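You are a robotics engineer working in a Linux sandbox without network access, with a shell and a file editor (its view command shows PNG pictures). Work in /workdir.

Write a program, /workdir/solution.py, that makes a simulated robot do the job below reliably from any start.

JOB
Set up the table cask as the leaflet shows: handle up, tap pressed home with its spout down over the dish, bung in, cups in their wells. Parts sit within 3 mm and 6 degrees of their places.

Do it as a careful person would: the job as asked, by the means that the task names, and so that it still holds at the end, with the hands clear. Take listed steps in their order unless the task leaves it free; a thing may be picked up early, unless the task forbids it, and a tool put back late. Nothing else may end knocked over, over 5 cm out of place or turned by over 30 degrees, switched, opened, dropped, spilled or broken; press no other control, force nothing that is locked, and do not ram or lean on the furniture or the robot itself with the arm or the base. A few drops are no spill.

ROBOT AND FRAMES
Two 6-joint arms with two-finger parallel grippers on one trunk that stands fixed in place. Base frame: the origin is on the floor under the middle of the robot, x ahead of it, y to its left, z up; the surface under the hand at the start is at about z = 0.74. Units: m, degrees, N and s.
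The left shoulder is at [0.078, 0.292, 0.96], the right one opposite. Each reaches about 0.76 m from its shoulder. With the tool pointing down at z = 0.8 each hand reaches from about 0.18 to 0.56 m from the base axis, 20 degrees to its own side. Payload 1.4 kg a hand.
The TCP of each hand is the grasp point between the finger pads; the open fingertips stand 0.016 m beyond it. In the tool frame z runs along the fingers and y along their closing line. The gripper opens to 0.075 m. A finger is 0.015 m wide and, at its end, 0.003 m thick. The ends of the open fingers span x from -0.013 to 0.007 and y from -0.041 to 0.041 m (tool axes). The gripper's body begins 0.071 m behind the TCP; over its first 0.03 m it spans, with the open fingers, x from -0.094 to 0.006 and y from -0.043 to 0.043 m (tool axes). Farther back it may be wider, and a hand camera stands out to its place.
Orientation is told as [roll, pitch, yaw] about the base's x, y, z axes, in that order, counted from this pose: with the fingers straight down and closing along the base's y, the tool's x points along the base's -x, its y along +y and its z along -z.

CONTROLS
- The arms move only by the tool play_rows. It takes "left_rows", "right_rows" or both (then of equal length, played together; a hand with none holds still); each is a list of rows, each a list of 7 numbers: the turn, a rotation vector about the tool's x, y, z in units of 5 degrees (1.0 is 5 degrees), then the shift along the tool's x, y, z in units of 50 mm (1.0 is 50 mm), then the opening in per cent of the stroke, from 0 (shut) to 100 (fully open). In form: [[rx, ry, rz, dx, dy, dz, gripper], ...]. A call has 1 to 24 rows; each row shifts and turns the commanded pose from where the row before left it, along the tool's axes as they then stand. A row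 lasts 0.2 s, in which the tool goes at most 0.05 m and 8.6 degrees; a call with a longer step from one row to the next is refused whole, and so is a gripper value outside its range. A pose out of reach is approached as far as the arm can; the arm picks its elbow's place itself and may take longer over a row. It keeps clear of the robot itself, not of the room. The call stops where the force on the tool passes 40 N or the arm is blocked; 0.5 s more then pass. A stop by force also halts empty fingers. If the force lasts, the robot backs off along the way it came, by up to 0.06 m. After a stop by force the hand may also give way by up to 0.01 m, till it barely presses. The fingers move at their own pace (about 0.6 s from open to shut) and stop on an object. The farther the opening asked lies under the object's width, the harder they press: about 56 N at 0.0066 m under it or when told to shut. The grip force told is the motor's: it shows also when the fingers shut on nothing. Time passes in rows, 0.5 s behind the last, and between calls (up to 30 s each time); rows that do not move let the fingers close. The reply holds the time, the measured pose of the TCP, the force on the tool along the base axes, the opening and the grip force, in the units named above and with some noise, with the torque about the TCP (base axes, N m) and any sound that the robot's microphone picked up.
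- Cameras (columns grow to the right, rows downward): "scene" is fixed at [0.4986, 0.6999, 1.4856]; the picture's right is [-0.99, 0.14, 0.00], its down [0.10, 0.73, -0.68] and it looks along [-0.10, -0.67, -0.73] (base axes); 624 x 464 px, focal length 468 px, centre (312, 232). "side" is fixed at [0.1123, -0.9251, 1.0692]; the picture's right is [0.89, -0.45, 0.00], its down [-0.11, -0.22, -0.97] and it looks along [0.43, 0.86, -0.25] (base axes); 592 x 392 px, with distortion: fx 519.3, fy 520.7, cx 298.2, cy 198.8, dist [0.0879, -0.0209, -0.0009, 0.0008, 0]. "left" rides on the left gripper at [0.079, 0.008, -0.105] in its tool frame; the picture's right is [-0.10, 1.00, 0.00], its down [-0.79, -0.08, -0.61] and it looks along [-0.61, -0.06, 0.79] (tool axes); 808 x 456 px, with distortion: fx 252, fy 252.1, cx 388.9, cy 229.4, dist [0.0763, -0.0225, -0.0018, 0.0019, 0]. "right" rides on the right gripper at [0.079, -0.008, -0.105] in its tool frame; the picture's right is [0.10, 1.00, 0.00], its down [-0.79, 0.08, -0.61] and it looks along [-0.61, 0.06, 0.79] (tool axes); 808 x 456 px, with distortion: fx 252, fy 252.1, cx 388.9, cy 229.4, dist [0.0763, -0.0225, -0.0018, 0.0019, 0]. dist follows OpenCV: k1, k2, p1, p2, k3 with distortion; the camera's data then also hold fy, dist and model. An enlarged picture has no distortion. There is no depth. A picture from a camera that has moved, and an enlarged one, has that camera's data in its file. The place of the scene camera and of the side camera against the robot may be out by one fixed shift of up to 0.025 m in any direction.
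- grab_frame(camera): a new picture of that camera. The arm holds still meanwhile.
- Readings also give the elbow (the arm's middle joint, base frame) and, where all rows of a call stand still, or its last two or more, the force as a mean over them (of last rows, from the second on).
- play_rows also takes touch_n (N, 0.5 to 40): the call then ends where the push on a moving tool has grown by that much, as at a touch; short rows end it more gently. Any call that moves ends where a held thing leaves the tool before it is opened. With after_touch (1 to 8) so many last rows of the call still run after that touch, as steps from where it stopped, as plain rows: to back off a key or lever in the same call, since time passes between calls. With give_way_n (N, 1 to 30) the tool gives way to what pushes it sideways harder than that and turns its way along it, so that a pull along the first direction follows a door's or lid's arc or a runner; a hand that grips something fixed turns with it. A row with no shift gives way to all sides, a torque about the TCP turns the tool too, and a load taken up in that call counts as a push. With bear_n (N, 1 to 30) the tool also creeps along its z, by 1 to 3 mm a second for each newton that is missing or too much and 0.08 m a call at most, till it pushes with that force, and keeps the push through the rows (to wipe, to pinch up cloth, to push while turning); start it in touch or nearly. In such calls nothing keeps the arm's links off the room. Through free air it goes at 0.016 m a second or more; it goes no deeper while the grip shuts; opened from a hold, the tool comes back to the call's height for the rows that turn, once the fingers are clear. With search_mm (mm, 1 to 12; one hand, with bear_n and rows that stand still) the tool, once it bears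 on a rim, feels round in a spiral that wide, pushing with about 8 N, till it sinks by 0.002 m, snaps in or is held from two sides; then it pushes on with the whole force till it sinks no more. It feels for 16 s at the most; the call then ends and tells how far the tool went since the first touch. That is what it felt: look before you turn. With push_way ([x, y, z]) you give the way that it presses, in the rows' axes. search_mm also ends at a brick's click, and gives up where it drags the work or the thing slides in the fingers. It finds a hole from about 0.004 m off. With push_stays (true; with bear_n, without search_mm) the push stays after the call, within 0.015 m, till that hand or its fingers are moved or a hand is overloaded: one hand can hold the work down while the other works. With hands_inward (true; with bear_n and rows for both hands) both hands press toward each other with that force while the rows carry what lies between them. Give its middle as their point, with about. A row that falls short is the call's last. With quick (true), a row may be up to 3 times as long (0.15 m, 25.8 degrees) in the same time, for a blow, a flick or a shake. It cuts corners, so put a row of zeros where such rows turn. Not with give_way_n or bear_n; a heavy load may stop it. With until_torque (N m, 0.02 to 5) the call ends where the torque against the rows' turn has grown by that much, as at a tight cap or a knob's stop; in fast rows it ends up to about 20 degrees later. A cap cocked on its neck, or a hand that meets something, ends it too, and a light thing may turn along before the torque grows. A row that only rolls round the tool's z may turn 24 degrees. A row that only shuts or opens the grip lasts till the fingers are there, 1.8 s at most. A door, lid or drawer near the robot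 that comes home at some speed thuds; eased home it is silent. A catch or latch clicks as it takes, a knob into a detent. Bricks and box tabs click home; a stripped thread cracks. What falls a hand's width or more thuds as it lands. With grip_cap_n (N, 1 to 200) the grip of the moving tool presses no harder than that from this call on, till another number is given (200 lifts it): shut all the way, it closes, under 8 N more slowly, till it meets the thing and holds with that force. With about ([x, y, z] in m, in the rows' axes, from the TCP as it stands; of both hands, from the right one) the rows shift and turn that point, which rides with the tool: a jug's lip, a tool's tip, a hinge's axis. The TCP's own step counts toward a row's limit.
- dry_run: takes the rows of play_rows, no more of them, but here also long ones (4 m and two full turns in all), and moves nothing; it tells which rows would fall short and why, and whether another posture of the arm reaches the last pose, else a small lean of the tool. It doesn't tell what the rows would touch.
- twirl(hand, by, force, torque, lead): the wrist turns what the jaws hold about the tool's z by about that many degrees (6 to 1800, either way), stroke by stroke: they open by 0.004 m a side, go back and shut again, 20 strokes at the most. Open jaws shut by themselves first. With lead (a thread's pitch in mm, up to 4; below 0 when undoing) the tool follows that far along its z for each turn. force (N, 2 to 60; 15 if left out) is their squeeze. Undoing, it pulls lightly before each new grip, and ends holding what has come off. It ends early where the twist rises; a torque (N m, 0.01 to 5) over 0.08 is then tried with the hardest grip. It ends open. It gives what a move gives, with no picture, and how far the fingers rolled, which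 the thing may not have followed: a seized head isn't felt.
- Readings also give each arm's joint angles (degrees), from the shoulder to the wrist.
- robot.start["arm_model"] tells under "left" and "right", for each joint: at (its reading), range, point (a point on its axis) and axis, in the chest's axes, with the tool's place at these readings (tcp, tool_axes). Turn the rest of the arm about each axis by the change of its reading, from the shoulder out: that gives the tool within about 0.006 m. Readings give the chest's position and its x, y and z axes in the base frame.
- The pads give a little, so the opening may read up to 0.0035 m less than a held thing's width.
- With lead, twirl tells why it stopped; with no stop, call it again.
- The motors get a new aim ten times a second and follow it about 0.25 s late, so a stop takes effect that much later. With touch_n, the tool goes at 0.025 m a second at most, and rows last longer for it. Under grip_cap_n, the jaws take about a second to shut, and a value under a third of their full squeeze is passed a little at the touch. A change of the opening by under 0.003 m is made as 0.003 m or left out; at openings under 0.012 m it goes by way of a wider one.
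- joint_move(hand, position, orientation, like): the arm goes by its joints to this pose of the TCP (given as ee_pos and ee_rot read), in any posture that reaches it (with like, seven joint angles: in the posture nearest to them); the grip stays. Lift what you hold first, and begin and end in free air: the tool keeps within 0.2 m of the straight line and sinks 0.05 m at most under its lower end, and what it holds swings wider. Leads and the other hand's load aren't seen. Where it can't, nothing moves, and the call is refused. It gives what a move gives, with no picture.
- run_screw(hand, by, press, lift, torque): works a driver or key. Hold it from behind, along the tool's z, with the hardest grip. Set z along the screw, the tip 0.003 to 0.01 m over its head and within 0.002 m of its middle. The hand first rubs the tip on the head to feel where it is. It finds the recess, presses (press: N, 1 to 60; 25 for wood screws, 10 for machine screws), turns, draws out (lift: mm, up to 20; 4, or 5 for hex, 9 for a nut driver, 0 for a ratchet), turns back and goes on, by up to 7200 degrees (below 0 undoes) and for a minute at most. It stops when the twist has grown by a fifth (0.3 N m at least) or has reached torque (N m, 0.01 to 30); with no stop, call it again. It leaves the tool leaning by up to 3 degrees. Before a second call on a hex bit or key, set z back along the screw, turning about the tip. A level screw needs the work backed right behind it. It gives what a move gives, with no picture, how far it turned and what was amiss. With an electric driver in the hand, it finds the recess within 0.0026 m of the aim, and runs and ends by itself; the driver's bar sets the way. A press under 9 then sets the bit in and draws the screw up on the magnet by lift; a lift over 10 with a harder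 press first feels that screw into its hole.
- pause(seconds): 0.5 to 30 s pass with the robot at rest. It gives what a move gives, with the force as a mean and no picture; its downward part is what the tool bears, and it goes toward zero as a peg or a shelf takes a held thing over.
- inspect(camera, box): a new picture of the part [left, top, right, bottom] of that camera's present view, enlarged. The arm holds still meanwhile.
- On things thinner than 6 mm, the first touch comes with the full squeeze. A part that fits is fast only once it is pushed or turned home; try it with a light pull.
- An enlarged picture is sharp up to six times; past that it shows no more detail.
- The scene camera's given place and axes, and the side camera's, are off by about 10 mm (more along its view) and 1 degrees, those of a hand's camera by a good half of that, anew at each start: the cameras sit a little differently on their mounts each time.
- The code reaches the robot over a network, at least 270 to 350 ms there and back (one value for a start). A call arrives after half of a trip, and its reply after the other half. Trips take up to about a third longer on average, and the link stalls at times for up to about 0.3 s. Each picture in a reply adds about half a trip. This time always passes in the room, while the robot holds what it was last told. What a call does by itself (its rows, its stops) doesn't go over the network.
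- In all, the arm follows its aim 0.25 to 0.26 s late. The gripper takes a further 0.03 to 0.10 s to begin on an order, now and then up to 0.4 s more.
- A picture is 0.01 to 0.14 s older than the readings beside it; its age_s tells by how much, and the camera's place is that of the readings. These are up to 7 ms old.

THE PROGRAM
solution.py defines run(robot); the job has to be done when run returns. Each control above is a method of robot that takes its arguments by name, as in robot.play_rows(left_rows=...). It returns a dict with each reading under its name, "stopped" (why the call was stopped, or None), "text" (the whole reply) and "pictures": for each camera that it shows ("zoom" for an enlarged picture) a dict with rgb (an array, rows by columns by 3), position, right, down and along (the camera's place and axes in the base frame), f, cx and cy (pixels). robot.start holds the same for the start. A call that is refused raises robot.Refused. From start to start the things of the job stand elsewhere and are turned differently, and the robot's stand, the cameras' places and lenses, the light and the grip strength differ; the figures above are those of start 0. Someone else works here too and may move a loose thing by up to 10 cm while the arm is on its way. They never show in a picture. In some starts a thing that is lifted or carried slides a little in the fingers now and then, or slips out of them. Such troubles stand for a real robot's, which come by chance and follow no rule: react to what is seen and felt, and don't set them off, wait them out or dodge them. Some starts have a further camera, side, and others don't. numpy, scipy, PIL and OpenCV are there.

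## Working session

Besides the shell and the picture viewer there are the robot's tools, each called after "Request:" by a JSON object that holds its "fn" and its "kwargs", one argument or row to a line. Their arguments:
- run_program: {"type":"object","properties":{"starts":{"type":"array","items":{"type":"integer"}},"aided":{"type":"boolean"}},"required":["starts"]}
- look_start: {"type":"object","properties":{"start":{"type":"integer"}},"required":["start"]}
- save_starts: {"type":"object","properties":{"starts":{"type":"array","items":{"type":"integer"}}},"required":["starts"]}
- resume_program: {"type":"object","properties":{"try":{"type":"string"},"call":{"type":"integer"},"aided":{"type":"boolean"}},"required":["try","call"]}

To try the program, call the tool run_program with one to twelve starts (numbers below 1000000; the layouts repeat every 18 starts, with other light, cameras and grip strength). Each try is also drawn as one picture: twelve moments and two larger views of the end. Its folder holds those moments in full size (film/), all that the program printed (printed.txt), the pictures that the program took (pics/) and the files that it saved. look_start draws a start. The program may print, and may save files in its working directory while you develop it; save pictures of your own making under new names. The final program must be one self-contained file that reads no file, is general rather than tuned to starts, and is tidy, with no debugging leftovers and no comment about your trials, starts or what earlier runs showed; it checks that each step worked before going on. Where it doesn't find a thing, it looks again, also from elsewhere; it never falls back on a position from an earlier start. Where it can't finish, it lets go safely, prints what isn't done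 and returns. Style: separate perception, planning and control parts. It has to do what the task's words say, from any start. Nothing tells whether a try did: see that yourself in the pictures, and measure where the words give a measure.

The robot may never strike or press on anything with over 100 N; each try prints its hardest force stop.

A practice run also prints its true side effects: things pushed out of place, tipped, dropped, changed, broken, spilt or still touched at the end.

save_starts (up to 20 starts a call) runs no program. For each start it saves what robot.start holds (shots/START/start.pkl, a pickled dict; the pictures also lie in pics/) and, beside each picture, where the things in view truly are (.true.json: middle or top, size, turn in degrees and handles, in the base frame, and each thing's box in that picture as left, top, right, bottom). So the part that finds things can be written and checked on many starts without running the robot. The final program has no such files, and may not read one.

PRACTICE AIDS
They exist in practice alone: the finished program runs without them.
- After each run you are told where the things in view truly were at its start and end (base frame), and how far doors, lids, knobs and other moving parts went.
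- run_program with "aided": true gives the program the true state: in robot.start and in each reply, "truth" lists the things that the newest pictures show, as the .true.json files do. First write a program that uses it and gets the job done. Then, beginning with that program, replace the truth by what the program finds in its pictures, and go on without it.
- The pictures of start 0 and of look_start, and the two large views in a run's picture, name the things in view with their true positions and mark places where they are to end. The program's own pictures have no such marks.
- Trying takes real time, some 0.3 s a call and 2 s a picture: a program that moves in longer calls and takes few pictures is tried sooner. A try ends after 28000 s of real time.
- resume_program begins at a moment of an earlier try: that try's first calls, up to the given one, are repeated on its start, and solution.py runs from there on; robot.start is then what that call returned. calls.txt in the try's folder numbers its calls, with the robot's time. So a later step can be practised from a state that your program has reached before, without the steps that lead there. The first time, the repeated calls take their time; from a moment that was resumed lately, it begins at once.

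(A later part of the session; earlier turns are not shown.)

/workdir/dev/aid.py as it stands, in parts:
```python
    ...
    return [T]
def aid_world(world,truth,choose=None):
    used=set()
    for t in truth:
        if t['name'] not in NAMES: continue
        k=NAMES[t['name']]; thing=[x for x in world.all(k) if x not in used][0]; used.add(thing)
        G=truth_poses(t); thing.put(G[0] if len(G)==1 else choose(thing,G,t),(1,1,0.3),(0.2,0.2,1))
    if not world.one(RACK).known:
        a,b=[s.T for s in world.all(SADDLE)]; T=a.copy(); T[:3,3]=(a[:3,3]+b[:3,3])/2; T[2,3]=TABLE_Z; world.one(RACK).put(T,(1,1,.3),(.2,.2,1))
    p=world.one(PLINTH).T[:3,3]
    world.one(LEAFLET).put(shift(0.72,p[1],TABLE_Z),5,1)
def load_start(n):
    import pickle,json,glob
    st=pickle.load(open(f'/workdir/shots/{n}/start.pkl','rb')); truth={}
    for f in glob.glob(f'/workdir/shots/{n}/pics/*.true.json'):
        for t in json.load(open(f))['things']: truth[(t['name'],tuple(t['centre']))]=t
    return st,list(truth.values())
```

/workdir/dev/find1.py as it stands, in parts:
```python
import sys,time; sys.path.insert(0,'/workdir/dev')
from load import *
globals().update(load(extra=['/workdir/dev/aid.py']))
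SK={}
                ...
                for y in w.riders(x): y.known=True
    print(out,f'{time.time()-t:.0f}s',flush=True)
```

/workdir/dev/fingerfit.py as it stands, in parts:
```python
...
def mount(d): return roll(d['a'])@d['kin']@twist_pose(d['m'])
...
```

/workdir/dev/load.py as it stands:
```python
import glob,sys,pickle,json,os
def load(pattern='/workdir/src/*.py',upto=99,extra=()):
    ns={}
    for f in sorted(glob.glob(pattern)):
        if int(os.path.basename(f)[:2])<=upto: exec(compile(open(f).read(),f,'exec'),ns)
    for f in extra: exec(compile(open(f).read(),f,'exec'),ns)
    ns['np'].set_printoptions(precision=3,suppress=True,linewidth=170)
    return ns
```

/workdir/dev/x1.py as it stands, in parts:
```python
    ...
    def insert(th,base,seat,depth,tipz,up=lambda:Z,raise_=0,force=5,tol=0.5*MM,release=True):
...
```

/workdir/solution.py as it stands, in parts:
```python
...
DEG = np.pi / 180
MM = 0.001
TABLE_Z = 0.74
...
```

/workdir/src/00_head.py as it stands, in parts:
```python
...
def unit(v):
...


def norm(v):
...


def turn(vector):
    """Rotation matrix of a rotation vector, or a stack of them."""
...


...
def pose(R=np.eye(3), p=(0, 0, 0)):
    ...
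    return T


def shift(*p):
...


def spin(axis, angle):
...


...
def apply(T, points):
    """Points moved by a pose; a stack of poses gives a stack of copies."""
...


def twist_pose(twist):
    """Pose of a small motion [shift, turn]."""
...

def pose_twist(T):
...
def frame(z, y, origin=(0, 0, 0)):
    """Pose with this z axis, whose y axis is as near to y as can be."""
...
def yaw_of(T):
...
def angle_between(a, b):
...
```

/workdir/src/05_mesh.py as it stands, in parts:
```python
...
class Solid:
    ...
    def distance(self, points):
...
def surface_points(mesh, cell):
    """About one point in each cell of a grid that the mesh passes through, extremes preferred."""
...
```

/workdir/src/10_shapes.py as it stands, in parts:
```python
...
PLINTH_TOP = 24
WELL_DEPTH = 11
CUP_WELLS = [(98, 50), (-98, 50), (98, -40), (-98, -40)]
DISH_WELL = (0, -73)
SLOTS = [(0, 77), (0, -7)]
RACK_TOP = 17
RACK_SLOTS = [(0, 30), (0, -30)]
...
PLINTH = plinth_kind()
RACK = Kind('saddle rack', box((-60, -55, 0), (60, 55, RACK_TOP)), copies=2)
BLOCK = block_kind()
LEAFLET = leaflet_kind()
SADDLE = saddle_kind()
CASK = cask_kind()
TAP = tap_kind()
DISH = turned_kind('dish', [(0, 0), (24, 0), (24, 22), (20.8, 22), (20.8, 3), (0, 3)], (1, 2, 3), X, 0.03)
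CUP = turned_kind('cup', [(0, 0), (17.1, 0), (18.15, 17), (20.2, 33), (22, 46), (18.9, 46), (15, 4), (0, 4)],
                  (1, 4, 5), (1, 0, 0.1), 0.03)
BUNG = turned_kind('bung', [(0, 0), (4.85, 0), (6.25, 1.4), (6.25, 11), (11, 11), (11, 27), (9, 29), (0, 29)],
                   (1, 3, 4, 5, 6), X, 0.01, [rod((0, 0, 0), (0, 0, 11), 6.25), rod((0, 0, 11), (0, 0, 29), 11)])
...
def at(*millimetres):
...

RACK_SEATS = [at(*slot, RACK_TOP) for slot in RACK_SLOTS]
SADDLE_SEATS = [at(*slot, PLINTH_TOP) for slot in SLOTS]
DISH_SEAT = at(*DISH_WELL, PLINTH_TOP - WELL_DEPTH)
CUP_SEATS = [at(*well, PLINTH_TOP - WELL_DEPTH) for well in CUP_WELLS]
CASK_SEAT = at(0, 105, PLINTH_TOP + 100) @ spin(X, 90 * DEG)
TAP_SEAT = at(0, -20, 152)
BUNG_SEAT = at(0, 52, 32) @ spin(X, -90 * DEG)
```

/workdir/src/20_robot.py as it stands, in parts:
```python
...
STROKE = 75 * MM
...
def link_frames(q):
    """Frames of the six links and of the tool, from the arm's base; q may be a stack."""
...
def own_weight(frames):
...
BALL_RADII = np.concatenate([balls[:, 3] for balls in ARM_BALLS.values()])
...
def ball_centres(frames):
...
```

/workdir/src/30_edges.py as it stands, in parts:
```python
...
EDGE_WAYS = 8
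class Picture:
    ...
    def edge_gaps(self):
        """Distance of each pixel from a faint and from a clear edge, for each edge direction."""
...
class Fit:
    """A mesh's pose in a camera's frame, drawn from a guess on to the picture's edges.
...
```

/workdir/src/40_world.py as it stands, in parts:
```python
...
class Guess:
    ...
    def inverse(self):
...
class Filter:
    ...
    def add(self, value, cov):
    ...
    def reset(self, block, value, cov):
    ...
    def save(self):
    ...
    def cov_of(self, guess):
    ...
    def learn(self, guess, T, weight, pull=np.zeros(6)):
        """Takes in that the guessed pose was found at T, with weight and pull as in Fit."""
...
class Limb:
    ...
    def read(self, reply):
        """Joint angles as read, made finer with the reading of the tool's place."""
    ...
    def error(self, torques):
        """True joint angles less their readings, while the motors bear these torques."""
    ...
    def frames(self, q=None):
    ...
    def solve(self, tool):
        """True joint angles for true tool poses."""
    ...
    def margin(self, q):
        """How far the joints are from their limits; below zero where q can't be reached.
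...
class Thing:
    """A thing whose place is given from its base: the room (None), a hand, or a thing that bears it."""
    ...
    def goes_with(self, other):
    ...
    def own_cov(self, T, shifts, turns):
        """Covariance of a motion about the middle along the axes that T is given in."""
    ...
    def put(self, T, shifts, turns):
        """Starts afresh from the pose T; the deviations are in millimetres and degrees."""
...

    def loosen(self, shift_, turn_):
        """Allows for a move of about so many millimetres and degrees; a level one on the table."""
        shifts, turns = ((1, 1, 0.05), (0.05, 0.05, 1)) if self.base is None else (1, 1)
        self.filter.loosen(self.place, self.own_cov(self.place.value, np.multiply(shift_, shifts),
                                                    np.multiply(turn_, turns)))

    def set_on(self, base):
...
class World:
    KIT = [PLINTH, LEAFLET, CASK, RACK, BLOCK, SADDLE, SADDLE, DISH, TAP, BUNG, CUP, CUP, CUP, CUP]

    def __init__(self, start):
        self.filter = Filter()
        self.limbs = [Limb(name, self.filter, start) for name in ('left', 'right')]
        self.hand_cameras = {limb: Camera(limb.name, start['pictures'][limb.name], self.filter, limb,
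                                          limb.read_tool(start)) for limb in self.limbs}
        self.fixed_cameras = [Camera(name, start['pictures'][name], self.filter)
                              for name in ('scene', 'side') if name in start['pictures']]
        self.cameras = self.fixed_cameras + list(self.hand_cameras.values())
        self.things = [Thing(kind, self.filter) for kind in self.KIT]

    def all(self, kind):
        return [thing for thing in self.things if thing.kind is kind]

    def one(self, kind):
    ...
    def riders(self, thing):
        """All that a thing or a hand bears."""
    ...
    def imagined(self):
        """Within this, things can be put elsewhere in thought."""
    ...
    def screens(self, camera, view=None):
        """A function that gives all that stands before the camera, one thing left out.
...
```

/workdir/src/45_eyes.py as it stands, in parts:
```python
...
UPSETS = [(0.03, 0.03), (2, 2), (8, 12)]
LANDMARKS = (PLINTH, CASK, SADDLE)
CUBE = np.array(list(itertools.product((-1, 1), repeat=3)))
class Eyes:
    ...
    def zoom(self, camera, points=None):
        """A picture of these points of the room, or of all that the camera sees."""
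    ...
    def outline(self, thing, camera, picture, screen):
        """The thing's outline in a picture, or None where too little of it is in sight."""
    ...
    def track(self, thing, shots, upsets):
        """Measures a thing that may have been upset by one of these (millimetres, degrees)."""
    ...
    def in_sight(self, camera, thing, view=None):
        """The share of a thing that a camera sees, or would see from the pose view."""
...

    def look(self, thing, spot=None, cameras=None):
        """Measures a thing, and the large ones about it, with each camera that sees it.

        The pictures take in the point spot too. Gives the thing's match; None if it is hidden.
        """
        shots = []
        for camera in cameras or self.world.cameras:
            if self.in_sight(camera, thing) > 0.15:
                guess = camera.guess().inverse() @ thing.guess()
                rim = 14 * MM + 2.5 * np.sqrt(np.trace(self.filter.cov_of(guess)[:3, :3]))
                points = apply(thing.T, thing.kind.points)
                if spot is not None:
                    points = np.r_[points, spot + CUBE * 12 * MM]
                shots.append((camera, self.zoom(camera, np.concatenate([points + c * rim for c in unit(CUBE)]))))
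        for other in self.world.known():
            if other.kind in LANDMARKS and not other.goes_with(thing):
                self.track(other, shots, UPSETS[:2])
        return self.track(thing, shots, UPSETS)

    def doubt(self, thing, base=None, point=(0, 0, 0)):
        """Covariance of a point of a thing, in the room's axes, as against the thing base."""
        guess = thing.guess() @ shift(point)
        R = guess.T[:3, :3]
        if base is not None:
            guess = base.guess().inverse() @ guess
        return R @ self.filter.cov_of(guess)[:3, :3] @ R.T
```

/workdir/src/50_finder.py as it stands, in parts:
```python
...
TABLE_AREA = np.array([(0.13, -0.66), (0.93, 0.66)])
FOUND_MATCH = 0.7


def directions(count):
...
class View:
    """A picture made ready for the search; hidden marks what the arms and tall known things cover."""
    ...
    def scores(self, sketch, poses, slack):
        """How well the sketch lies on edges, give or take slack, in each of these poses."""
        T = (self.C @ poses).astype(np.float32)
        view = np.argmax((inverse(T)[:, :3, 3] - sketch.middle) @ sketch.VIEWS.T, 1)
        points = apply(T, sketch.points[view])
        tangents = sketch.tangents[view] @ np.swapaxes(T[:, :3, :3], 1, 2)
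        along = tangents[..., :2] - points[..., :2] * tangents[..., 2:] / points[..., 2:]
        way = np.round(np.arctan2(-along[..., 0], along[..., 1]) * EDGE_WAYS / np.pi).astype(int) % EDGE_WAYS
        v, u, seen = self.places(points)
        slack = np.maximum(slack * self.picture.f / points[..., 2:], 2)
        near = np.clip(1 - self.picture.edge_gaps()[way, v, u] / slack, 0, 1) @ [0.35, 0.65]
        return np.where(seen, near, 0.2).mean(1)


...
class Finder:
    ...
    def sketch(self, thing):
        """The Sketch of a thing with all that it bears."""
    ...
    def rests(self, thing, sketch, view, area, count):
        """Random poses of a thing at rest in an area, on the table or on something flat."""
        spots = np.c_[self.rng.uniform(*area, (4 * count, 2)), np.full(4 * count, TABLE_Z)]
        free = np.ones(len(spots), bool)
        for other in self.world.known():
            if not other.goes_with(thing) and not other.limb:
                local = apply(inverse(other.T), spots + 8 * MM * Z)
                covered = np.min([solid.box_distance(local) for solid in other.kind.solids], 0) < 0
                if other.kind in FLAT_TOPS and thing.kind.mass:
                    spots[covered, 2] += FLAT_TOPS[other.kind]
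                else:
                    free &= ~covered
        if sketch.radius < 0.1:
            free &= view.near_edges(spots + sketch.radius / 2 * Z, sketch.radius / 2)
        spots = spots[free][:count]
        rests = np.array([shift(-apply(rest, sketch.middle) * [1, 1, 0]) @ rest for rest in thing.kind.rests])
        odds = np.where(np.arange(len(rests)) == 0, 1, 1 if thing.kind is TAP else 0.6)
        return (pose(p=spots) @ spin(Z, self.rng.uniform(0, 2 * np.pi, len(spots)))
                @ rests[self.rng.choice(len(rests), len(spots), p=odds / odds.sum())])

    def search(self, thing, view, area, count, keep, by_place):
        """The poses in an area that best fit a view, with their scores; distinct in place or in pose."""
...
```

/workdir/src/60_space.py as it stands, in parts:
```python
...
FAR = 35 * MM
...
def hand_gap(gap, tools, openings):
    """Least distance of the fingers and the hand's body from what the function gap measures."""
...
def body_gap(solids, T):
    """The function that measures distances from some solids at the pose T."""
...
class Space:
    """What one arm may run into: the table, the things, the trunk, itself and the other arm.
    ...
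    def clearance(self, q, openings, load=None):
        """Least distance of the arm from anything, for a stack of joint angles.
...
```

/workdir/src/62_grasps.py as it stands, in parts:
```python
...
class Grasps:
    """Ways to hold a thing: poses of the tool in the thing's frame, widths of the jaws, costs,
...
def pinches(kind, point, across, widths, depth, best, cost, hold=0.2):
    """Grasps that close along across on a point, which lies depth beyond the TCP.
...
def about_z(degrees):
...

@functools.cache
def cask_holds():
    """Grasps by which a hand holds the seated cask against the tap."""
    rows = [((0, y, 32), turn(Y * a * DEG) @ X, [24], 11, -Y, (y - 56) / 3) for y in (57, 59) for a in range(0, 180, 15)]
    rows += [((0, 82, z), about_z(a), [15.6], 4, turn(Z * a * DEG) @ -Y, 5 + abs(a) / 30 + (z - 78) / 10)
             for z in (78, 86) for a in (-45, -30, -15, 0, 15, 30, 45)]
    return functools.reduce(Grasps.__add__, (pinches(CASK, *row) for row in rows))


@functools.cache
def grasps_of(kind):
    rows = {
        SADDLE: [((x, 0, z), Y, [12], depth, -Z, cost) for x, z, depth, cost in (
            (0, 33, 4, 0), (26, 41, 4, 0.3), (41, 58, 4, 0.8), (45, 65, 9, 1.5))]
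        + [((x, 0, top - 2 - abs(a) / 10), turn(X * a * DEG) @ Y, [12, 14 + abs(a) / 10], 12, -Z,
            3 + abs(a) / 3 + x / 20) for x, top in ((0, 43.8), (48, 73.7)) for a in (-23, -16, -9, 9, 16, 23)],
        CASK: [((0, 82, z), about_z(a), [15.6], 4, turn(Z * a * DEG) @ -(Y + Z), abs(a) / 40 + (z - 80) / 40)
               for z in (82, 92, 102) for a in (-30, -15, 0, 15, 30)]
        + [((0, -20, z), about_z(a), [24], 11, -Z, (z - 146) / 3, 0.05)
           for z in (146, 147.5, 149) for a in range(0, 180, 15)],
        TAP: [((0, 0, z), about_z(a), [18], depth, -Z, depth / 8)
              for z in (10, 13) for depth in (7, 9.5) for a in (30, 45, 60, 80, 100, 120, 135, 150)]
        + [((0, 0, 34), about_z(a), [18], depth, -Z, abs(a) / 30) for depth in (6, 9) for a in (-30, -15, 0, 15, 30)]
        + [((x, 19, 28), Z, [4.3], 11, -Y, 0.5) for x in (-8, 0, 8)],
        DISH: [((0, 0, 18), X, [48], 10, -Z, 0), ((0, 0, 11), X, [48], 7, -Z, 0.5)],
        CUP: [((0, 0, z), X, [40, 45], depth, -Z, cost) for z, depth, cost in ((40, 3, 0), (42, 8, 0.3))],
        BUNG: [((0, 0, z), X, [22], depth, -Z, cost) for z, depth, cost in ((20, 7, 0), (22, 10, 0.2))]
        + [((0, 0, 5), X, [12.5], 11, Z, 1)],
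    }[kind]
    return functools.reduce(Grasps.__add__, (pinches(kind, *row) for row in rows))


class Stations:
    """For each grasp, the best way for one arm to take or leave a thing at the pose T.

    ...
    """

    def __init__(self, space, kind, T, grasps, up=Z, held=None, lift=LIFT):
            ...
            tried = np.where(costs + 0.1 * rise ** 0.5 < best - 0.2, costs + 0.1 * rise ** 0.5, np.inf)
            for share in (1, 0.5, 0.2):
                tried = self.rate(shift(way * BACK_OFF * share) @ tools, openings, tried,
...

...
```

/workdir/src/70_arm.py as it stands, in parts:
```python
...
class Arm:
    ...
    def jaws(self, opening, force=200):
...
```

View /tmp/m.png

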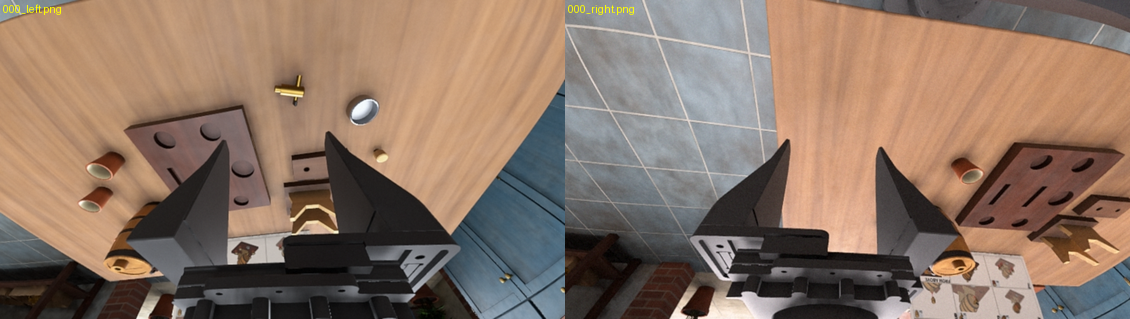

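```bash
cd /workdir && cat > dev/ed.py <<'E'
def sub(f,a,b):
    f='/workdir/'+f; s=open(f).read(); assert s.count(a)==1,(f,s.count(a),a); open(f,'w').write(s.replace(a,b))
def cut(f,a,b,new):
    "replace from the start of a up to the start of b (or the end of the file)"
    f='/workdir/'+f; s=open(f).read(); assert s.count(a)==1,(f,s.count(a),a); i=s.index(a); j=s.index(b,i) if b else len(s); open(f,'w').write(s[:i]+new+s[j:])
E
cat >> src/50_finder.py <<'E'

    def fit(self, thing, T, camera, picture):
        """Puts a thing where a Fit from the pose T finds it. Gives the Fit, or None if it is poor."""
        thing.put(T, (3, 3, 0.3), (0.2, 0.2, 6))
        mesh = self.sketch(thing).mesh
        for rider in self.world.riders(thing):
            rider.known = False
        guess = camera.guess().inverse() @ thing.guess()
        fit = Fit(mesh, picture, guess.T, self.world.filter.cov_of(guess),
                  self.world.screens(camera)(thing), np.zeros(6))
        if fit.match < FOUND_MATCH or fit.outline.share < 0.4:
            return None
        thing.loosen(60, 30)
        self.world.filter.learn(camera.guess().inverse() @ thing.guess(), fit.T, fit.weight, fit.pull)
        for rider in self.world.riders(thing):
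            rider.known = True
        return fit

    def identify(self, things, camera, middle):
        """Looks closely at a spot and tells which of the things is there, if any."""
        radius = max(self.sketch(thing).radius for thing in things)
        picture = self.eyes.zoom(camera, middle + unit(CUBE) * (1.3 * radius + 25 * MM))
        area = middle[:2] + np.array([[-1], [1]]) * (20 * MM + 0.3 * radius)
        options = []
        for thing in things:
            for T, _ in self.search(thing, View(self.world, camera, picture, thing), area, 6000, 6, False):
                with self.world.imagined():
                    fit = self.fit(thing, T, camera, picture)
                if fit:
                    options.append((fit.merit, thing, T))
        options.sort(key=lambda option: -option[0])
        best, shots = (FOUND_MATCH, None, None), None
        for merit, thing, T in options[:5]:
            if merit > options[0][0] - 0.15:
                with self.world.imagined():
                    self.fit(thing, T, camera, picture)
                    others = [other for other in self.world.cameras if other is not camera]
                    shots = shots or [(camera, picture)] + self.eyes.shots(thing, cameras=others)
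                    match = (self.eyes.track(thing, shots, UPSETS[:1]) or 0) + 0.3 * (merit - options[0][0])
                best = max(best, (match, thing, T), key=lambda option: option[0])
        _, thing, T = best
        if thing:
            self.fit(thing, T, camera, picture)
            self.eyes.track(thing, shots, UPSETS[:1])
        return thing

    def sweep(self, camera, area=TABLE_AREA):
        """Searches one camera's view for all that is missing, the large things first."""
        picture = self.eyes.zoom(camera)
        for thing in self.world.known():
            if thing.kind in LANDMARKS:
                self.eyes.track(thing, [(camera, picture)], UPSETS[:1])
        empty = {}
        for thing in self.world.things:
            if thing.known or thing.base:
                continue
            small = thing.kind.radius < SMALL
            for T, _ in self.search(thing, View(self.world, camera, picture, thing), area, 30000,
                                    6 if small else 3, True):
                middle = apply(T, self.sketch(thing).middle)
                tried = empty.setdefault(small or thing.kind, [])
                if any(norm(middle - spot) < 15 * MM for spot in tried):
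                    continue
                tried.append(middle)
                rivals = {other.kind: other for other in self.world.things[::-1]
                          if small and other.kind.radius < SMALL and not other.known and not other.base}
                if self.identify(list({**rivals, thing.kind: thing}.values()), camera, middle) is thing:
                    break
E
python - <<'E'
import sys; sys.path.insert(0,'/workdir/dev')
from ed import *
sub('src/50_finder.py','FOUND_MATCH = 0.7\n','FOUND_MATCH = 0.7\nSMALL = 45 * MM\n')
sub('src/50_finder.py','''        near = np.clip(1 - self.picture.edge_gaps()[way, v, u] / slack, 0, 1) @ [0.35, 0.65]
        return np.where(seen, near, 0.2).mean(1)''','''        near, clutter = (np.clip(1 - self.picture.edge_gaps()[ways, v, u] / slack, 0, 1) @ [0.35, 0.65]
                         for ways in (way, (way + EDGE_WAYS // 2) % EDGE_WAYS))
        return np.where(seen, near - 0.4 * clutter, 0.15).mean(1)''')
sub('src/50_finder.py','''        return (pose(p=spots) @ spin(Z, self.rng.uniform(0, 2 * np.pi, len(spots)))
''','''        turns = self.rng.uniform(-1, 1, len(spots)) * (40 * DEG if thing.kind is LEAFLET else np.pi)
        return (pose(p=spots) @ spin(Z, turns)
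''')
cut('src/45_eyes.py','    def look(self','    def doubt','''    def shots(self, thing, spot=None, cameras=None):
        """A close picture of a thing, and of the point spot, from each camera that sees the thing."""
        shots = []
        for camera in self.world.cameras if cameras is None else cameras:
            if self.in_sight(camera, thing) > 0.15:
                guess = camera.guess().inverse() @ thing.guess()
                rim = 14 * MM + 2.5 * np.sqrt(np.trace(self.filter.cov_of(guess)[:3, :3]))
                points = apply(thing.T, thing.kind.points)
                if spot is not None:
                    points = np.r_[points, spot + CUBE * 12 * MM]
                shots.append((camera, self.zoom(camera, np.concatenate([points + c * rim for c in unit(CUBE)]))))
        return shots

    def look(self, thing, **options):
        """Measures a thing and the large ones about it. Gives those that don't match their places."""
        shots = self.shots(thing, **options)
        others = [other for other in self.world.known() if other.kind in LANDMARKS and not other.goes_with(thing)]
        strayed = [other for other in others if self.track(other, shots, UPSETS[:2]) == 0]
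        return [thing] * (self.track(thing, shots, UPSETS) == 0) + strayed

''')
sub('src/40_world.py','''        shifts, turns = ((1, 1, 0.05), (0.05, 0.05, 1)) if self.base is None else (1, 1)
''','''        shifts, turns = ((1, 1, 0.05), (0.05, 0.05, 1)) if self.base is None else (1, 1)
        if self.limb and shift_ > 4:
            shifts, turns = (1, 0.2, 1), (0.4, 1.5, 0.4)
''')
sub('src/40_world.py','''        """Allows for a move of about so many millimetres and degrees; a level one on the table."""''',
'''        """Allows for a move of about so many millimetres and degrees.

        On the table it is a level one, and a large one in a hand keeps between the jaws.
        """''')
sub('src/40_world.py','''    def loosen(self, shift_, turn_):''','''    def mount(self, base, place, shifts, turns):
        """Starts afresh from a place on the thing base."""
        self.set_on(base)
        self.known = base.known
        self.filter.reset(self.place, place, self.own_cov(place, shifts, turns))

    def loosen(self, shift_, turn_):''')
sub('src/40_world.py','''        self.things = [Thing(kind, self.filter) for kind in self.KIT]
''','''        self.things = [Thing(kind, self.filter) for kind in self.KIT]
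        for saddle, place in zip(self.all(SADDLE), RACK_SEATS):
            saddle.mount(self.one(RACK), place, 0.3, 1)
''')
sub('src/40_world.py','[PLINTH, LEAFLET, CASK, RACK, BLOCK, SADDLE, SADDLE, DISH, TAP, BUNG, CUP, CUP, CUP, CUP]','[PLINTH, LEAFLET, CASK, RACK, BLOCK, SADDLE, SADDLE, CUP, CUP, CUP, CUP, DISH, TAP, BUNG]')

# ---------------------------------------------------------------- grasps
cut('src/62_grasps.py','''        + [((x, 0, top - 2''','        CASK: [','''        + [((0, 0, 17), Z, [54], 10, Y, 3)],
''')
sub('src/62_grasps.py','''@functools.cache
def grasps_of(kind):''','''@functools.cache
def tow_grasps(kind):
    """Grasps by which a hand slides the plinth, or the rack by one of its saddles."""
    if kind is SADDLE:
        rows = [((x, 0, z), turn(X * a * DEG) @ Y, [12, 22], 7, -Z, abs(a) / 3 + x / 50)
                for x, z in ((0, 36), (26, 44)) for a in range(-15, 16, 5)]
        return functools.reduce(Grasps.__add__, (pinches(SADDLE, *row) for row in rows))
    walls = [((np.sign(x) * 123, y), X, 1) for x, y in CUP_WELLS] + [((0, -103.7), Y, 0)]
    tools = [at(*point, PLINTH_TOP - 7.5) @ frame(-Z, side * across) @ spin(Y, tilt * DEG) @ at(-1, 0, -15)
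             for point, across, _ in walls for side in (1, -1) for tilt in (-20, -10, 0, 10, 20)]
    return Grasps(tools, np.full(len(tools), 13.5 * MM), np.repeat([wall[2] for wall in walls], 10), 1)


@functools.cache
def grasps_of(kind):''')
sub('src/62_grasps.py','''class Stations:''','''def clear_of(grasps, thing, riders):
    """The grasps of a thing that keep off what it bears."""
    for rider in riders:
        gap = body_gap(rider.kind.solids, inverse(thing.T) @ rider.T)
        grasps = grasps[hand_gap(gap, grasps.tools, grasps.openings) > 3 * MM]
    return grasps


class Stations:''')
sub('src/62_grasps.py','for share in (1, 0.5, 0.2):','for share in (1, 0.5, 0.25):')

# ---------------------------------------------------------------- seats
cut('src/10_shapes.py','RACK_SEATS =',None,'''RACK_SEATS = [at(*slot, RACK_TOP) for slot in RACK_SLOTS]
SADDLE_SEATS = [at(*slot, PLINTH_TOP) for slot in SLOTS]
DISH_SEAT = at(*DISH_WELL, PLINTH_TOP - WELL_DEPTH)
CUP_SEATS = [at(*well, PLINTH_TOP - WELL_DEPTH) for well in CUP_WELLS]
CASK_SEAT = at(0, 105, PLINTH_TOP + 100) @ spin(X, 90 * DEG)
TAP_SEAT = at(0, -20, 152)
BUNG_SEAT = at(0, 52, 32) @ spin(X, -90 * DEG)
''')
E
cat > src/63_seats.py <<'E'


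class Seat:
    """The place on the thing base where the leaflet wants a thing of some kind.

    The thing's point tip goes in first, and for the length depth. It has to meet its place within
    slack, and takes up to force to go home. The hand may let go of it when it is loose above its place.
    """

    FITS = {  # tip, depth, slack, loose (millimetres), forces
        SADDLE: (-10, 9, 0.6, 2, (5, 10, 16)),
        DISH: (0, 11, 0.8, 3, (2, 4)),
        CASK: (70, 0, 0.9, 0, (3,)),
        TAP: (-11, 10, 0.5, 0, range(2, 37, 2)),
        BUNG: (0, 10, 0.6, 0, (5, 12, 20, 28)),
        CUP: (0, 11, 0.9, 3, (2, 4)),
    }
    SHIFT, TURN = 2.2 * MM, 4.5 * DEG

    def __init__(self, kind, base, place, needs=()):
        self.kind, self.base, self.place, self.needs = kind, base, place, needs
        *lengths, self.forces = self.FITS[kind]
        tip, self.depth, self.slack, self.loose = np.array(lengths) * MM
        self.tip = tip * Z

    @property
    def T(self):
        return self.base.T @ self.place

    @property
    def up(self):
        """The way out of the seat."""
        return self.base.T[:3, 2] if self.kind is CASK else self.T[:3, 2]

    def height(self, thing):
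        return (apply(thing.T, self.tip) - apply(self.T, self.tip)) @ self.up

    def errors(self, thing):
        """How far a thing is shifted and turned from this place."""
        T = inverse(self.T) @ thing.T
        turned = angle_between(T[:3, 2], Z) if self.kind.round else norm(pose_twist(T @ self.kind.same)[:, 3:]).min()
        return norm(apply(T, self.kind.middle) - self.kind.middle), turned

    def holds(self, thing, leeway=1):
        shifted, turned = self.errors(thing)
        return (thing.known and thing.kind is self.kind and not thing.limb
                and shifted < leeway * self.SHIFT and turned < leeway * self.TURN)


def leaflet_steps(world):
    """The seats in the leaflet's order; among seats of a kind, those farthest from the robot first."""
    plinth, cask = world.one(PLINTH), world.one(CASK)

    def on_plinth(kind, places):
        return sorted((Seat(kind, plinth, place) for place in places), key=lambda seat: -seat.T[0, 3])

    saddles, dish = on_plinth(SADDLE, SADDLE_SEATS), Seat(DISH, plinth, DISH_SEAT)
    cradle = Seat(CASK, plinth, CASK_SEAT, saddles)
    return (saddles + [dish, cradle, Seat(TAP, cask, TAP_SEAT, [cradle]), Seat(BUNG, cask, BUNG_SEAT, [cradle])]
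            + on_plinth(CUP, CUP_SEATS))
E
cat > src/64_plan.py <<'E'


class Stop:
    """A pose on a thing's way, with each arm's Stations for bringing it there and for taking it on.

    In the air, giver holds the thing at the joint angles q.
    """

    def __init__(self, T, bring, take, cost=0.0, giver=None, q=None):
        self.T, self.bring, self.take, self.cost, self.giver, self.q = T, bring, take, cost, giver, q

    def least(self, grasps):
        return min(((take.costs + grasps.costs).min() for take in self.take.values()), default=np.inf)


class OneGrasp:
    """Stands for Stations where only the grasp k is of use."""

    def __init__(self, T, grasps, k):
        self.tools, self.ways = T @ grasps.tools, np.zeros((len(grasps.costs), 3))
        self.costs = np.where(np.arange(len(grasps.costs)) == k, 0, np.inf)


class Move:
    """One carry: an arm takes a thing with the grasp k at one stop and leaves it at the next.

    via are the stops between the first and the last one of the whole chain.
    """

    def __init__(self, limb, grasps, k, chain, cost):
        self.limb, self.cost, self.via, self.in_air = limb, cost, chain[1:-1], bool(chain[1].giver)
        self.width, self.opening = grasps.widths[k], grasps.openings[k]
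        take, bring = chain[0].take[limb], chain[1].bring[limb]
        self.start = chain[0].T
        self.grasp, self.take_way = inverse(self.start) @ take.tools[k], take.ways[k]
        self.goal, self.leave_way = bring.tools[k] @ inverse(self.grasp), bring.ways[k]


class Planner:
    TABLE_COST = 4
    HANDOVER_COST = 8

    def __init__(self, world):
        self.world = world
        self.rng = np.random.default_rng(0)

    def park(self, limb):
        """Joint angles that keep an arm out of the other's way."""
        return np.array([-limb.sign * 75, -15, 100, 80, 0, 0]) * DEG

    def space(self, limb, without=()):
        """An arm's space while the other one is parked."""
        return Space(self.world, limb, without, self.park(self.world.other(limb)))

    def viewpoint(self, limb, point):
        """Joint angles at which the hand points at a spot of the table from well above all things."""
        places = self.rng.uniform((0.24, point[1] - 0.2, 1.0), (0.5, point[1] + 0.2, 1.12), (400, 3))
        tools = frame(point - places, np.cross(Z, places - limb.root[:3, 3]), places)
        q = limb.solve(tools)
        fine = limb.margin(q) > 5 * DEG
        if not fine.any():
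            return None
        free = self.space(limb).clearance(q[fine], STROKE) >= FAR
        return q[fine][free][np.argmin(tools[fine][free, 2, 2])] if free.any() else None

    def stop(self, thing, T, grasps, up=Z, cost=0.0):
        stations = {limb: Stations(self.space(limb, [thing]), thing.kind, T, grasps, up,
                                   len(grasps.costs) - 1 if limb is thing.limb else None)
                    for limb in self.world.limbs}
        return Stop(T, stations, stations, cost)

    def hold(self, limb, tap):
        """The Move by which an arm takes hold of the seated cask, well away from the tap's place."""
        cask = self.world.one(CASK)
        grasps = clear_of(cask_holds(), cask, self.world.riders(cask))
        stations = Stations(self.space(limb, [cask, tap]), CASK, cask.T, grasps, lift=0)
        k = np.flatnonzero(np.isfinite(stations.costs))
        if not len(k):
            return None
        balls = ball_centres(limb.frames(limb.solve(stations.tools[k])))
        room = (norm(balls - apply(cask.T @ TAP_SEAT, [0, 0.03, 0.12])) - BALL_RADII).min(1)
        costs = stations.costs[k] + grasps.costs[k] + 60 * np.maximum(0.16 - room, 0)
        return Move(limb, grasps, k[costs.argmin()], [Stop(cask.T, {limb: stations}, {limb: stations})] * 2,
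                    costs.min())

    def seat_stop(self, thing, seat, grasps):
        """The stop at a seat. One arm has the tap by its barrel while the other holds the cask."""
        if seat.kind is not TAP:
            return self.stop(thing, shift(seat.up * seat.loose) @ seat.T, grasps, seat.up)
        stations = {}
        for limb in self.world.limbs:
            hold = self.hold(self.world.other(limb), thing)
            if hold:
                space = Space(self.world, limb, [thing], hold.limb.solve(hold.goal @ hold.grasp), [hold.width])
                stations[limb] = Stations(space, TAP, seat.T, grasps, seat.up,
                                          len(grasps.costs) - 1 if limb is thing.limb else None)
                askew = 1 - grasps.tools[:, 2, 2] ** 2
                stations[limb].costs += np.where(grasps.widths > 14 * MM, hold.cost + 6 * askew, np.inf)
        return Stop(seat.T, stations, stations)

    def handover(self, thing, grasps, k, giver, q):
        """The stop where the giver, at the joint angles q, holds a thing out with the grasp k."""
        tool = giver.frames(q)[6]
        T = tool @ inverse(grasps.tools[k])
        taker = self.world.other(giver)
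        space = Space(self.world, taker, [thing], q, [grasps.widths[k], grasps.openings[k]])
        return Stop(T, {giver: OneGrasp(T, grasps, k)},
                    {taker: Stations(space, thing.kind, T, grasps, tool[:3, 2])}, self.HANDOVER_COST, giver, q)

    def table_stops(self, thing, goal, grasps):
        """Stops on free parts of the table, the handier ones first."""
        kind = thing.kind
        spots = np.c_[self.rng.uniform((0.28, -0.5), (0.62, 0.5), (600, 2)), np.full(600, TABLE_Z + 0.02)]
        room = np.full(len(spots), 0.12)
        for other in self.world.known():
            if not other.goes_with(thing):
                local = apply(inverse(other.T), spots)
                room = np.min([room] + [solid.distance(local) for solid in other.kind.solids], 0)
        detour = norm(spots - thing.middle) + norm(spots - goal[:3, 3])
        order = np.argsort(detour - 5 * room + self.rng.uniform(0, 0.3, len(spots)))
        for spot in spots[order[room[order] > 0.8 * kind.radius + 15 * MM]]:
            rest = min(kind.stands, key=lambda rest: angle_between(rest[2, :3], thing.T[2, :3]))
            T = (shift(*spot[:2], TABLE_Z) @ spin(Z, self.rng.uniform(0, 2 * np.pi))
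                 @ shift(-apply(rest, kind.middle) * [1, 1, 0]) @ rest)
            yield self.stop(thing, T, grasps, cost=self.TABLE_COST)

    def air_stops(self, thing, grasps, stops):
        """Handovers from grasps that can be had at one of the stops to grasps that suit the goal."""
        givers = [(limb, take.costs + grasps.costs) for stop in stops if stop is not stops[1]
                  for limb, take in stop.take.items() if np.isfinite(take.costs).any()]
        while givers and thing.kind is not CASK:
            giver, costs = givers[int(len(givers) * self.rng.uniform() ** 3)]
            taker = self.world.other(giver)
            wanted = stops[1].bring[taker].costs if taker in stops[1].bring else np.zeros(len(costs))
            k, j = (np.argmin(c + self.rng.uniform(0, 5, len(c)))
                    for c in (costs, np.where(np.isfinite(wanted), wanted, 99) + grasps.costs))
            tools = pose(Rotation.random(300, self.rng).as_matrix(),
                         self.rng.uniform((0.3, -0.08, 0.92), (0.5, 0.08, 1.1), (300, 3)))
            q = giver.solve(tools)
            met = tools @ inverse(grasps.tools[k]) @ thing.kind.same[:, None] @ grasps.tools[j]
            ease = np.minimum(giver.margin(q), taker.margin(taker.solve(met[0])))
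            q = q[np.argmax(ease)]
            if ease.max() > 8 * DEG and self.space(giver, [thing]).clearance(q[None], STROKE)[0] >= FAR:
                yield self.handover(thing, grasps, k, giver, q)
            else:
                yield Stop(None, {}, {})

    def first_stop(self, thing):
        """The thing's grasps, the one that holds it now being the last, and the stop where it is."""
        grasps = clear_of(grasps_of(thing.kind), thing, self.world.riders(thing))
        holder = thing.limb
        if not holder:
            return grasps, self.stop(thing, thing.T, grasps)
        grasps = grasps + Grasps([inverse(thing.place.value)], [holder.opening + 2 * MM], 0, 0.2)
        first = self.handover(thing, grasps, len(grasps.costs) - 1, holder, holder.q)
        first.take[holder] = first.bring[holder]
        return grasps, first

    def next_move(self, thing, seat, before=None):
        """The first carry of the cheapest chain that brings a thing to a seat, or None.

        The stops of the Move before are tried first.
        """
        grasps, first = self.first_stop(thing)
        stops = [first, self.seat_stop(thing, seat, grasps)]
        floor = stops[0].least(grasps) + stops[1].least(grasps)
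        if not np.isfinite(floor):
            return None
        for stop in before.via if before else ():
            if not stop.giver:
                stops.append(self.stop(thing, stop.T, grasps, cost=stop.cost))
            elif stop.giver is thing.limb:
                stops.append(self.handover(thing, grasps, len(grasps.costs) - 1, stop.giver, stop.q))

        def carries(a, b):
            return {limb: a.take[limb].costs + b.bring[limb].costs + grasps.costs + b.cost + 0.1
                    for limb in a.take if limb in b.bring}

        on_table = self.table_stops(thing, seat.T, grasps)
        known = {}
        for batch in range(12):
            for a, b in itertools.product(stops, stops):
                if (a, b) not in known:
                    known[a, b] = min((c.min() for c in carries(a, b).values()), default=np.inf)
            lengths = np.array([[known[a, b] for b in stops] for a in stops])
            total, after = dijkstra(lengths.T, indices=1, return_predecessors=True)
            if total[0] < max(floor + 8 + 5 * batch, before.cost if before else 0):
                break
            stops += itertools.islice(on_table, 12)
            stops += itertools.islice(self.air_stops(thing, grasps, stops), 20 * (batch > 0))
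        if after[0] < 0:
            return None
        chain = [0]
        while chain[-1] != 1:
            chain.append(after[chain[-1]])
        limb, costs = min(carries(first, stops[chain[1]]).items(), key=lambda item: item[1].min())
        return Move(limb, grasps, costs.argmin(), [stops[k] for k in chain], total[0])

    def move_aside(self, thing):
        """The Move that leaves a held thing on a free part of the table, or None."""
        grasps, first = self.first_stop(thing)
        for stop in itertools.islice(self.table_stops(thing, thing.T, grasps), 150):
            if stop.bring[thing.limb].costs[-1] < 8:
                return Move(thing.limb, grasps, -1, [first, stop], 0)
        return None
E
sed -i 's|met = tools @ inverse(grasps.tools\[k\]) @ thing.kind.same\[:, None\] @ grasps.tools\[j\]|met = tools @ inverse(grasps.tools[k]) @ grasps.tools[j]|; s|taker.solve(met\[0\])|taker.solve(met)|' src/64_plan.py
cat > src/66_tow.py <<'E'


class Towing:
    """Plans a short slide of the rack or the plinth where the arms can't work well at its place."""

    EASY = 4.5
    SHIFTS = [(0, 0)] + [(length, angle) for length in (18, 36) for angle in (90, 135, 180, 225, 270)]
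    TURNS = (0, -10, 10, -20, 20)

    def __init__(self, world, planner):
        self.world, self.planner = world, planner

    def rack_tasks(self):
        """For each saddle in the rack, the nearer one first, a function that rates taking it out."""
        saddles = sorted(self.world.riders(self.world.one(RACK)), key=lambda saddle: saddle.T[0, 3])

        def rate(k):
            for saddle in saddles[:k]:
                saddle.known = False
            grasps, stop = self.planner.first_stop(saddles[k])
            return stop.least(grasps)
        return [functools.partial(rate, k) for k in range(len(saddles))]

    def plinth_tasks(self, seats):
        """For each seat, a function that rates filling it once the seats before it are filled."""
        spare = {kind: iter(self.world.all(kind)) for kind in Seat.FITS}
        things = [next(spare[seat.kind]) for seat in seats]

        def rate(k):
            for thing, seat in zip(things[:k], seats):
                thing.mount(seat.base, seat.place, 1, 1)
            grasps = grasps_of(seats[k].kind)
            return self.planner.seat_stop(things[k], seats[k], grasps).least(grasps) - 8 * (seats[k].kind is TAP)
        return [functools.partial(rate, k) for k in range(len(seats))]

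    def strain(self, base, T, task):
        """How much harder than easy a task is with the base at the pose T."""
        with self.world.imagined():
            base.put(T, 1, 1)
            return np.clip(task() - self.EASY, 0, 100)

    def crowding(self, base, T):
        """The cost of what the base meets on its way to T; only the empty block may be nudged."""
        move = pose_twist(inverse(base.T) @ T)
        poses = np.array([base.T @ twist_pose(share * move) for share in (0, 0.35, 0.7, 1)])
        cost = 0
        for other in self.world.known():
            if not other.goes_with(base):
                gaps = body_gap(other.kind.solids, other.T)(poses, surface_points(base.kind.mesh, 8 * MM))
                lack = min(gaps[0] - 1 * MM, 8 * MM) - gaps.min()
                if lack > 0:
                    cost += 3 + lack / (4 * MM) if other.kind is BLOCK and lack < 18 * MM else np.inf
        return cost

    def carry(self, base, T):
        """The cheapest (handle, Move) that slides the base to the pose T."""
        best = None
        for handle in [base] if base.kind is PLINTH else self.world.riders(base):
            grasps = clear_of(tow_grasps(handle.kind), handle, self.world.riders(handle))
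            slide = T @ inverse(base.T)
            for limb in self.world.limbs:
                take = Stations(self.planner.space(limb, [handle]), handle.kind, handle.T, grasps, lift=0)
                with self.world.imagined():
                    base.put(T, 1, 1)
                    leave = Stations(self.planner.space(limb, [handle]), handle.kind, handle.T, grasps, lift=0)
                same = norm((slide @ take.tools - leave.tools).reshape(-1, 16)) < 1e-3
                costs = np.where(same, take.costs + leave.costs + grasps.costs, np.inf)
                if costs.min() < (best[1].cost if best else np.inf):
                    chain = [Stop(handle.T, {}, {limb: take}), Stop(None, {limb: leave}, {})]
                    best = handle, Move(limb, grasps, costs.argmin(), chain, costs.min())
        return best

    def plan(self, base, home, tasks):
        """The (handle, Move) that best eases the tasks and keeps the base near home, or None."""
        strains = [self.strain(base, base.T, task) for task in tasks]
        tasks = [tasks[k] for k in np.argsort(strains)[::-1]]
        options = [(3 + length / 18 + abs(turn_) / 10, shift(about_z(angle) * length * MM) @ home @ spin(Z, turn_ * DEG))
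                   for length, angle in self.SHIFTS for turn_ in self.TURNS]
        least, best = sum(strains), None
        for cost, T in sorted(options, key=lambda option: option[0]):
            if cost < least:
                cost += self.crowding(base, T)
            for task in tasks:
                if cost < least:
                    cost += self.strain(base, T, task)
            tow = self.carry(base, T) if cost < least else None
            if tow and cost + 0.2 * tow[1].cost < least:
                least, best = cost + 0.2 * tow[1].cost, tow
        return best
E
cat > dev/plantest.py <<'E'
import sys,time; sys.path.insert(0,'/workdir/dev')
from load import *
globals().update(load(upto=69,extra=['/workdir/dev/aid.py']))
rng=np.random.default_rng(1)
def setq(l,q): l.torques=own_weight(link_frames(q)); l.aim=l.reading=q-l.error(l.torques)
full=sys.argv[1]=='full'
for n in map(int,sys.argv[2:]):
    st,tr=load_start(n); w=World(st); aid_world(w,tr,lambda th,G,t:G[rng.integers(len(G))],n); P=Planner(w); TW=Towing(w,P); seats=leaflet_steps(w)
    for l in w.limbs: setq(l,P.park(l))
    out=f'== {n}'
    for base,mk in ((w.one(PLINTH),lambda:TW.plinth_tasks(seats)),(w.one(RACK),TW.rack_tasks)):
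        t=time.time(); tasks=mk(); a=[TW.strain(base,base.T,k) for k in tasks]; r=TW.plan(base,base.T,tasks)
        f=lambda a:' '.join(f'{x:.0f}' for x in a)
        out+=f' | {base.kind.name[:6]} [{f(a)}]'
        if r:
            h,m=r; T=m.goal@inverse(h.T)@base.T; d=T[:2,3]-base.T[:2,3]; out+=f' tow {(d/MM).round()} {yaw_of(inverse(base.T)@T)/DEG:.0f} {m.limb.name[0]} c{m.cost:.0f} w{m.width/MM:.0f} crowd {TW.crowding(base,T):.0f}'; base.put(T,1,1)
            out+=f' -> [{f([TW.strain(base,base.T,k) for k in tasks])}]'
        out+=f' {time.time()-t:.0f}s'
    print(out,flush=True)
    if not full: continue
    out='    '; used=set()
    for seat in seats:
        t=time.time(); thing=min([x for x in w.all(seat.kind) if x not in used],key=lambda x:x.T[0,3] if seat.kind is SADDLE else norm(x.middle-seat.T[:3,3])); used.add(thing)
        m=P.next_move(thing,seat); out+=f' {thing.kind.name[:3]}:'+('NONE' if m is None else f"{m.limb.name[0]}{''.join('A' if s.giver else 'T' for s in m.via)}{m.cost:.0f}")+f'({time.time()-t:.0f}s)'
        thing.mount(seat.base,seat.place,1,1)
    print(out,flush=True)
E
python - <<'E'
import sys; sys.path.insert(0,'/workdir/dev')
from ed import *
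sub('dev/aid.py','def aid_world(world,truth,choose=None):','''LEAF={0:(.814,-.176,0),1:(.807,.056,-2),2:(0.799,-0.075,0),3:(.801,-.045,4),4:(.81,.12,0),5:(.804,-.151,3),6:(.805,.262,-1),7:(.80,.093,-3),8:(.809,-.04,0),9:(.805,.109,-3),10:(.812,.105,-1),11:(.796,.133,-1),12:(.766,.236,0),13:(.781,-.026,6),14:(.80,.08,0),15:(.784,.065,-6),16:(.814,.151,-1),17:(.786,.097,-1)}
def aid_world(world,truth,choose=None,n=None):''')
cut('dev/aid.py','    p=world.one(PLINTH).T[:3,3]','def load_start','''    for s in world.all(SADDLE): s.set_on(world.one(RACK))
    x,y,a=LEAF[n or 0]; world.one(LEAFLET).put(shift(x,y,TABLE_Z)@spin(Z,a*DEG)@shift(-0.095,0,0),5,1)
''')
E
export OMP_NUM_THREADS=1; python dev/plantest.py tow 0 1 2 3 4 5 6 7 8 > /tmp/a.txt 2>&1 & python dev/plantest.py tow 9 10 11 12 13 14 15 16 17 > /tmp/b.txt 2>&1; wait; cat /tmp/a.txt /tmp/b.txt
```

```text
== 0 | plinth [1 0 0 0 0 0 0 0 0 0] 8s | saddle [0 100] tow [0. 0.] 10 l c6 w12 crowd 0 -> [0 0] 6s
== 1 | plinth [1 0 0 0 0 0 0 0 0 0] 7s | saddle [0 100] tow [-13.  13.] -20 l c6 w12 crowd 0 -> [0 0] 26s
== 2 | plinth [0 0 0 0 0 0 0 0 0 0] 8s | saddle [100 100] 24s
== 3 | plinth [100 0 0 0 100 0 0 0 0 0] tow [-0.  0.] 10 r c6 w14 crowd 0 -> [0 0 0 0 0 0 0 0 0 0] 45s | saddle [0 0] 1s
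== 4 | plinth [0 0 0 0 0 0 0 0 0 0] 8s | saddle [0 100] tow [0. 0.] -20 l c6 w12 crowd 0 -> [0 0] 15s
== 5 | plinth [1 0 0 0 0 0 0 0 0 0] 7s | saddle [0 0] 0s
== 6 | plinth [100 0 0 0 1 0 0 0 0 0] tow [-25. -25.] 20 l c5 w14 crowd 0 -> [0 0 0 0 0 0 0 0 0 0] 76s | saddle [100 100] 25s
== 7 | plinth [0 0 0 0 0 0 100 0 0 0] tow [-18.  -0.] 10 l c5 w14 crowd 0 -> [0 0 0 0 0 0 1 0 0 0] 109s | saddle [2 100] tow [ 0. 18.] -20 l c12 w12 crowd 4 -> [0 2] 17s
== 8 | plinth [0 0 0 0 0 0 0 0 0 0] 8s | saddle [0 4] 1s
== 9 | plinth [0 0 0 0 0 0 0 0 0 0] 9s | saddle [0 100] tow [0. 0.] -20 l c6 w12 crowd 0 -> [0 0] 22s
== 10 | plinth [0 0 0 0 0 0 100 1 0 0] tow [  0. -18.] 20 l c6 w14 crowd 0 -> [0 0 0 0 0 0 4 0 0 0] 63s | saddle [0 100] tow [0. 0.] 10 l c5 w12 crowd 0 -> [0 1] 9s
== 11 | plinth [0 0 0 0 0 0 100 0 0 0] tow [0. 0.] 10 l c5 w14 crowd 0 -> [0 0 0 0 0 0 1 0 0 0] 82s | saddle [0 100] tow [-13. -13.] -10 l c5 w12 crowd 0 -> [0 0] 19s
== 12 | plinth [0 0 0 0 0 0 0 0 0 0] 7s | saddle [0 0] 1s
== 13 | plinth [1 0 0 0 0 0 0 0 0 0] 7s | saddle [0 100] tow [ 0. -0.] 20 l c5 w12 crowd 0 -> [0 0] 18s
== 14 | plinth [0 0 0 0 0 0 100 2 0 0] 53s | saddle [0 5] tow [ 0. -0.] -10 l c5 w12 crowd 0 -> [0 0] 4s
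== 15 | plinth [0 0 0 0 0 0 0 0 0 0] 8s | saddle [0 1] 1s
== 16 | plinth [0 0 0 0 0 0 0 0 0 0] 8s | saddle [0 100] tow [-0.  0.] -20 l c6 w12 crowd 0 -> [0 0] 20s
== 17 | plinth [0 0 0 0 0 0 100 0 0 0] tow [0. 0.] 20 l c6 w14 crowd 0 -> [0 0 0 0 0 0 0 0 0 0] 69s | saddle [0 100] tow [0. 0.] -20 l c6 w12 crowd 0 -> [0 0] 21s
```

```bash
cd /workdir && cat > dev/tow2.py <<'E'
import sys,time; sys.path.insert(0,'/workdir/dev')
from load import *
globals().update(load(upto=69,extra=['/workdir/dev/aid.py']))
from PIL import Image
def setq(l,q): l.torques=own_weight(link_frames(q)); l.aim=l.reading=q-l.error(l.torques)
ims=[]
for n,kind in ((2,RACK),(6,RACK),(14,PLINTH)):
    st,tr=load_start(n); w=World(st); aid_world(w,tr,lambda th,G,t:G[0],n); P=Planner(w); TW=Towing(w,P); seats=leaflet_steps(w)
    for l in w.limbs: setq(l,P.park(l))
    im=np.full((620,600,3),255,np.uint8)
    for th in w.known():
        for s in th.kind.solids:
            p=apply(th.T,s.corners); cv2.polylines(im,[cv2.convexHull(np.int32(np.c_[0.55-p[:,1],0.85-p[:,0]]*700))],True,(0,0,0))
    ims.append(im)
    base=w.one(kind); tasks=TW.rack_tasks() if kind is RACK else TW.plinth_tasks(seats)[6:8]
    print('start',n)
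    for L,A in ((0,0),(40,90),(40,135),(40,180),(40,225),(40,270)):
        s=f'{L} {A}:'
        for a in (-25,-20,-10,0,10,20,25):
            T=shift(about_z(A)*L*MM)@base.T@spin(Z,a*DEG); x=sum(TW.strain(base,T,k) for k in tasks); s+=f' {a}:{x:.0f}'
            if x<50: c=TW.carry(base,T); s+=f'(cr {TW.crowding(base,T):.0f} {c and round(c[1].cost)})'
        print(s)
Image.fromarray(np.concatenate(ims,1)).save('/tmp/m.png')
E
export OMP_NUM_THREADS=1; python dev/tow2.py
```

```text
start 2
0 0: -25:103 -20:200 -10:200 0:200 10:102 20:5(cr 0 None) 25:2(cr 0 None)
40 90: -25:100 -20:102 -10:200 0:200 10:200 20:100 25:4(cr 0 None)
40 135: -25:100 -20:100 -10:106 0:200 10:100 20:3(cr 0 None) 25:0(cr 0 None)
40 180: -25:100 -20:100 -10:103 0:101 10:100 20:0(cr 0 None) 25:0(cr 0 None)
40 225: -25:100 -20:101 -10:106 0:104 10:100 20:0(cr inf None) 25:0(cr inf None)
40 270: -25:102 -20:104 -10:200 0:200 10:101 20:3(cr inf None) 25:1(cr inf None)
start 6
0 0: -25:0(cr 0 None) -20:3(cr 0 None) -10:100 0:200 10:200 20:104 25:101
40 90: -25:0(cr 0 None) -20:1(cr 0 None) -10:100 0:108 10:200 20:200 25:105
40 135: -25:0(cr 6 None) -20:0(cr 6 None) -10:5(cr 4 None) 0:100 10:103 20:100 25:100
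40 180: -25:0(cr 7 None) -20:0(cr 6 None) -10:4(cr 6 None) 0:100 10:100 20:100 25:6(cr inf None)
40 225: -25:0(cr inf None) -20:0(cr inf None) -10:100 0:100 10:100 20:100 25:3(cr inf None)
40 270: -25:1(cr inf None) -20:100 -10:101 0:200 10:200 20:100 25:100
start 14
0 0: -25:100 -20:100 -10:100 0:102 10:200 20:200 25:101
40 90: -25:100 -20:100 -10:100 0:200 10:200 20:200 25:102
40 135: -25:100 -20:100 -10:100 0:100 10:200 20:101 25:3(cr inf 6)
40 180: -25:100 -20:100 -10:100 0:100 10:103 20:5(cr 0 6) 25:2(cr 0 6)
40 225: -25:100 -20:100 -10:100 0:100 10:105 20:100 25:4(cr 0 6)
40 270: -25:100 -20:100 -10:100 0:101 10:200 20:107 25:100
```

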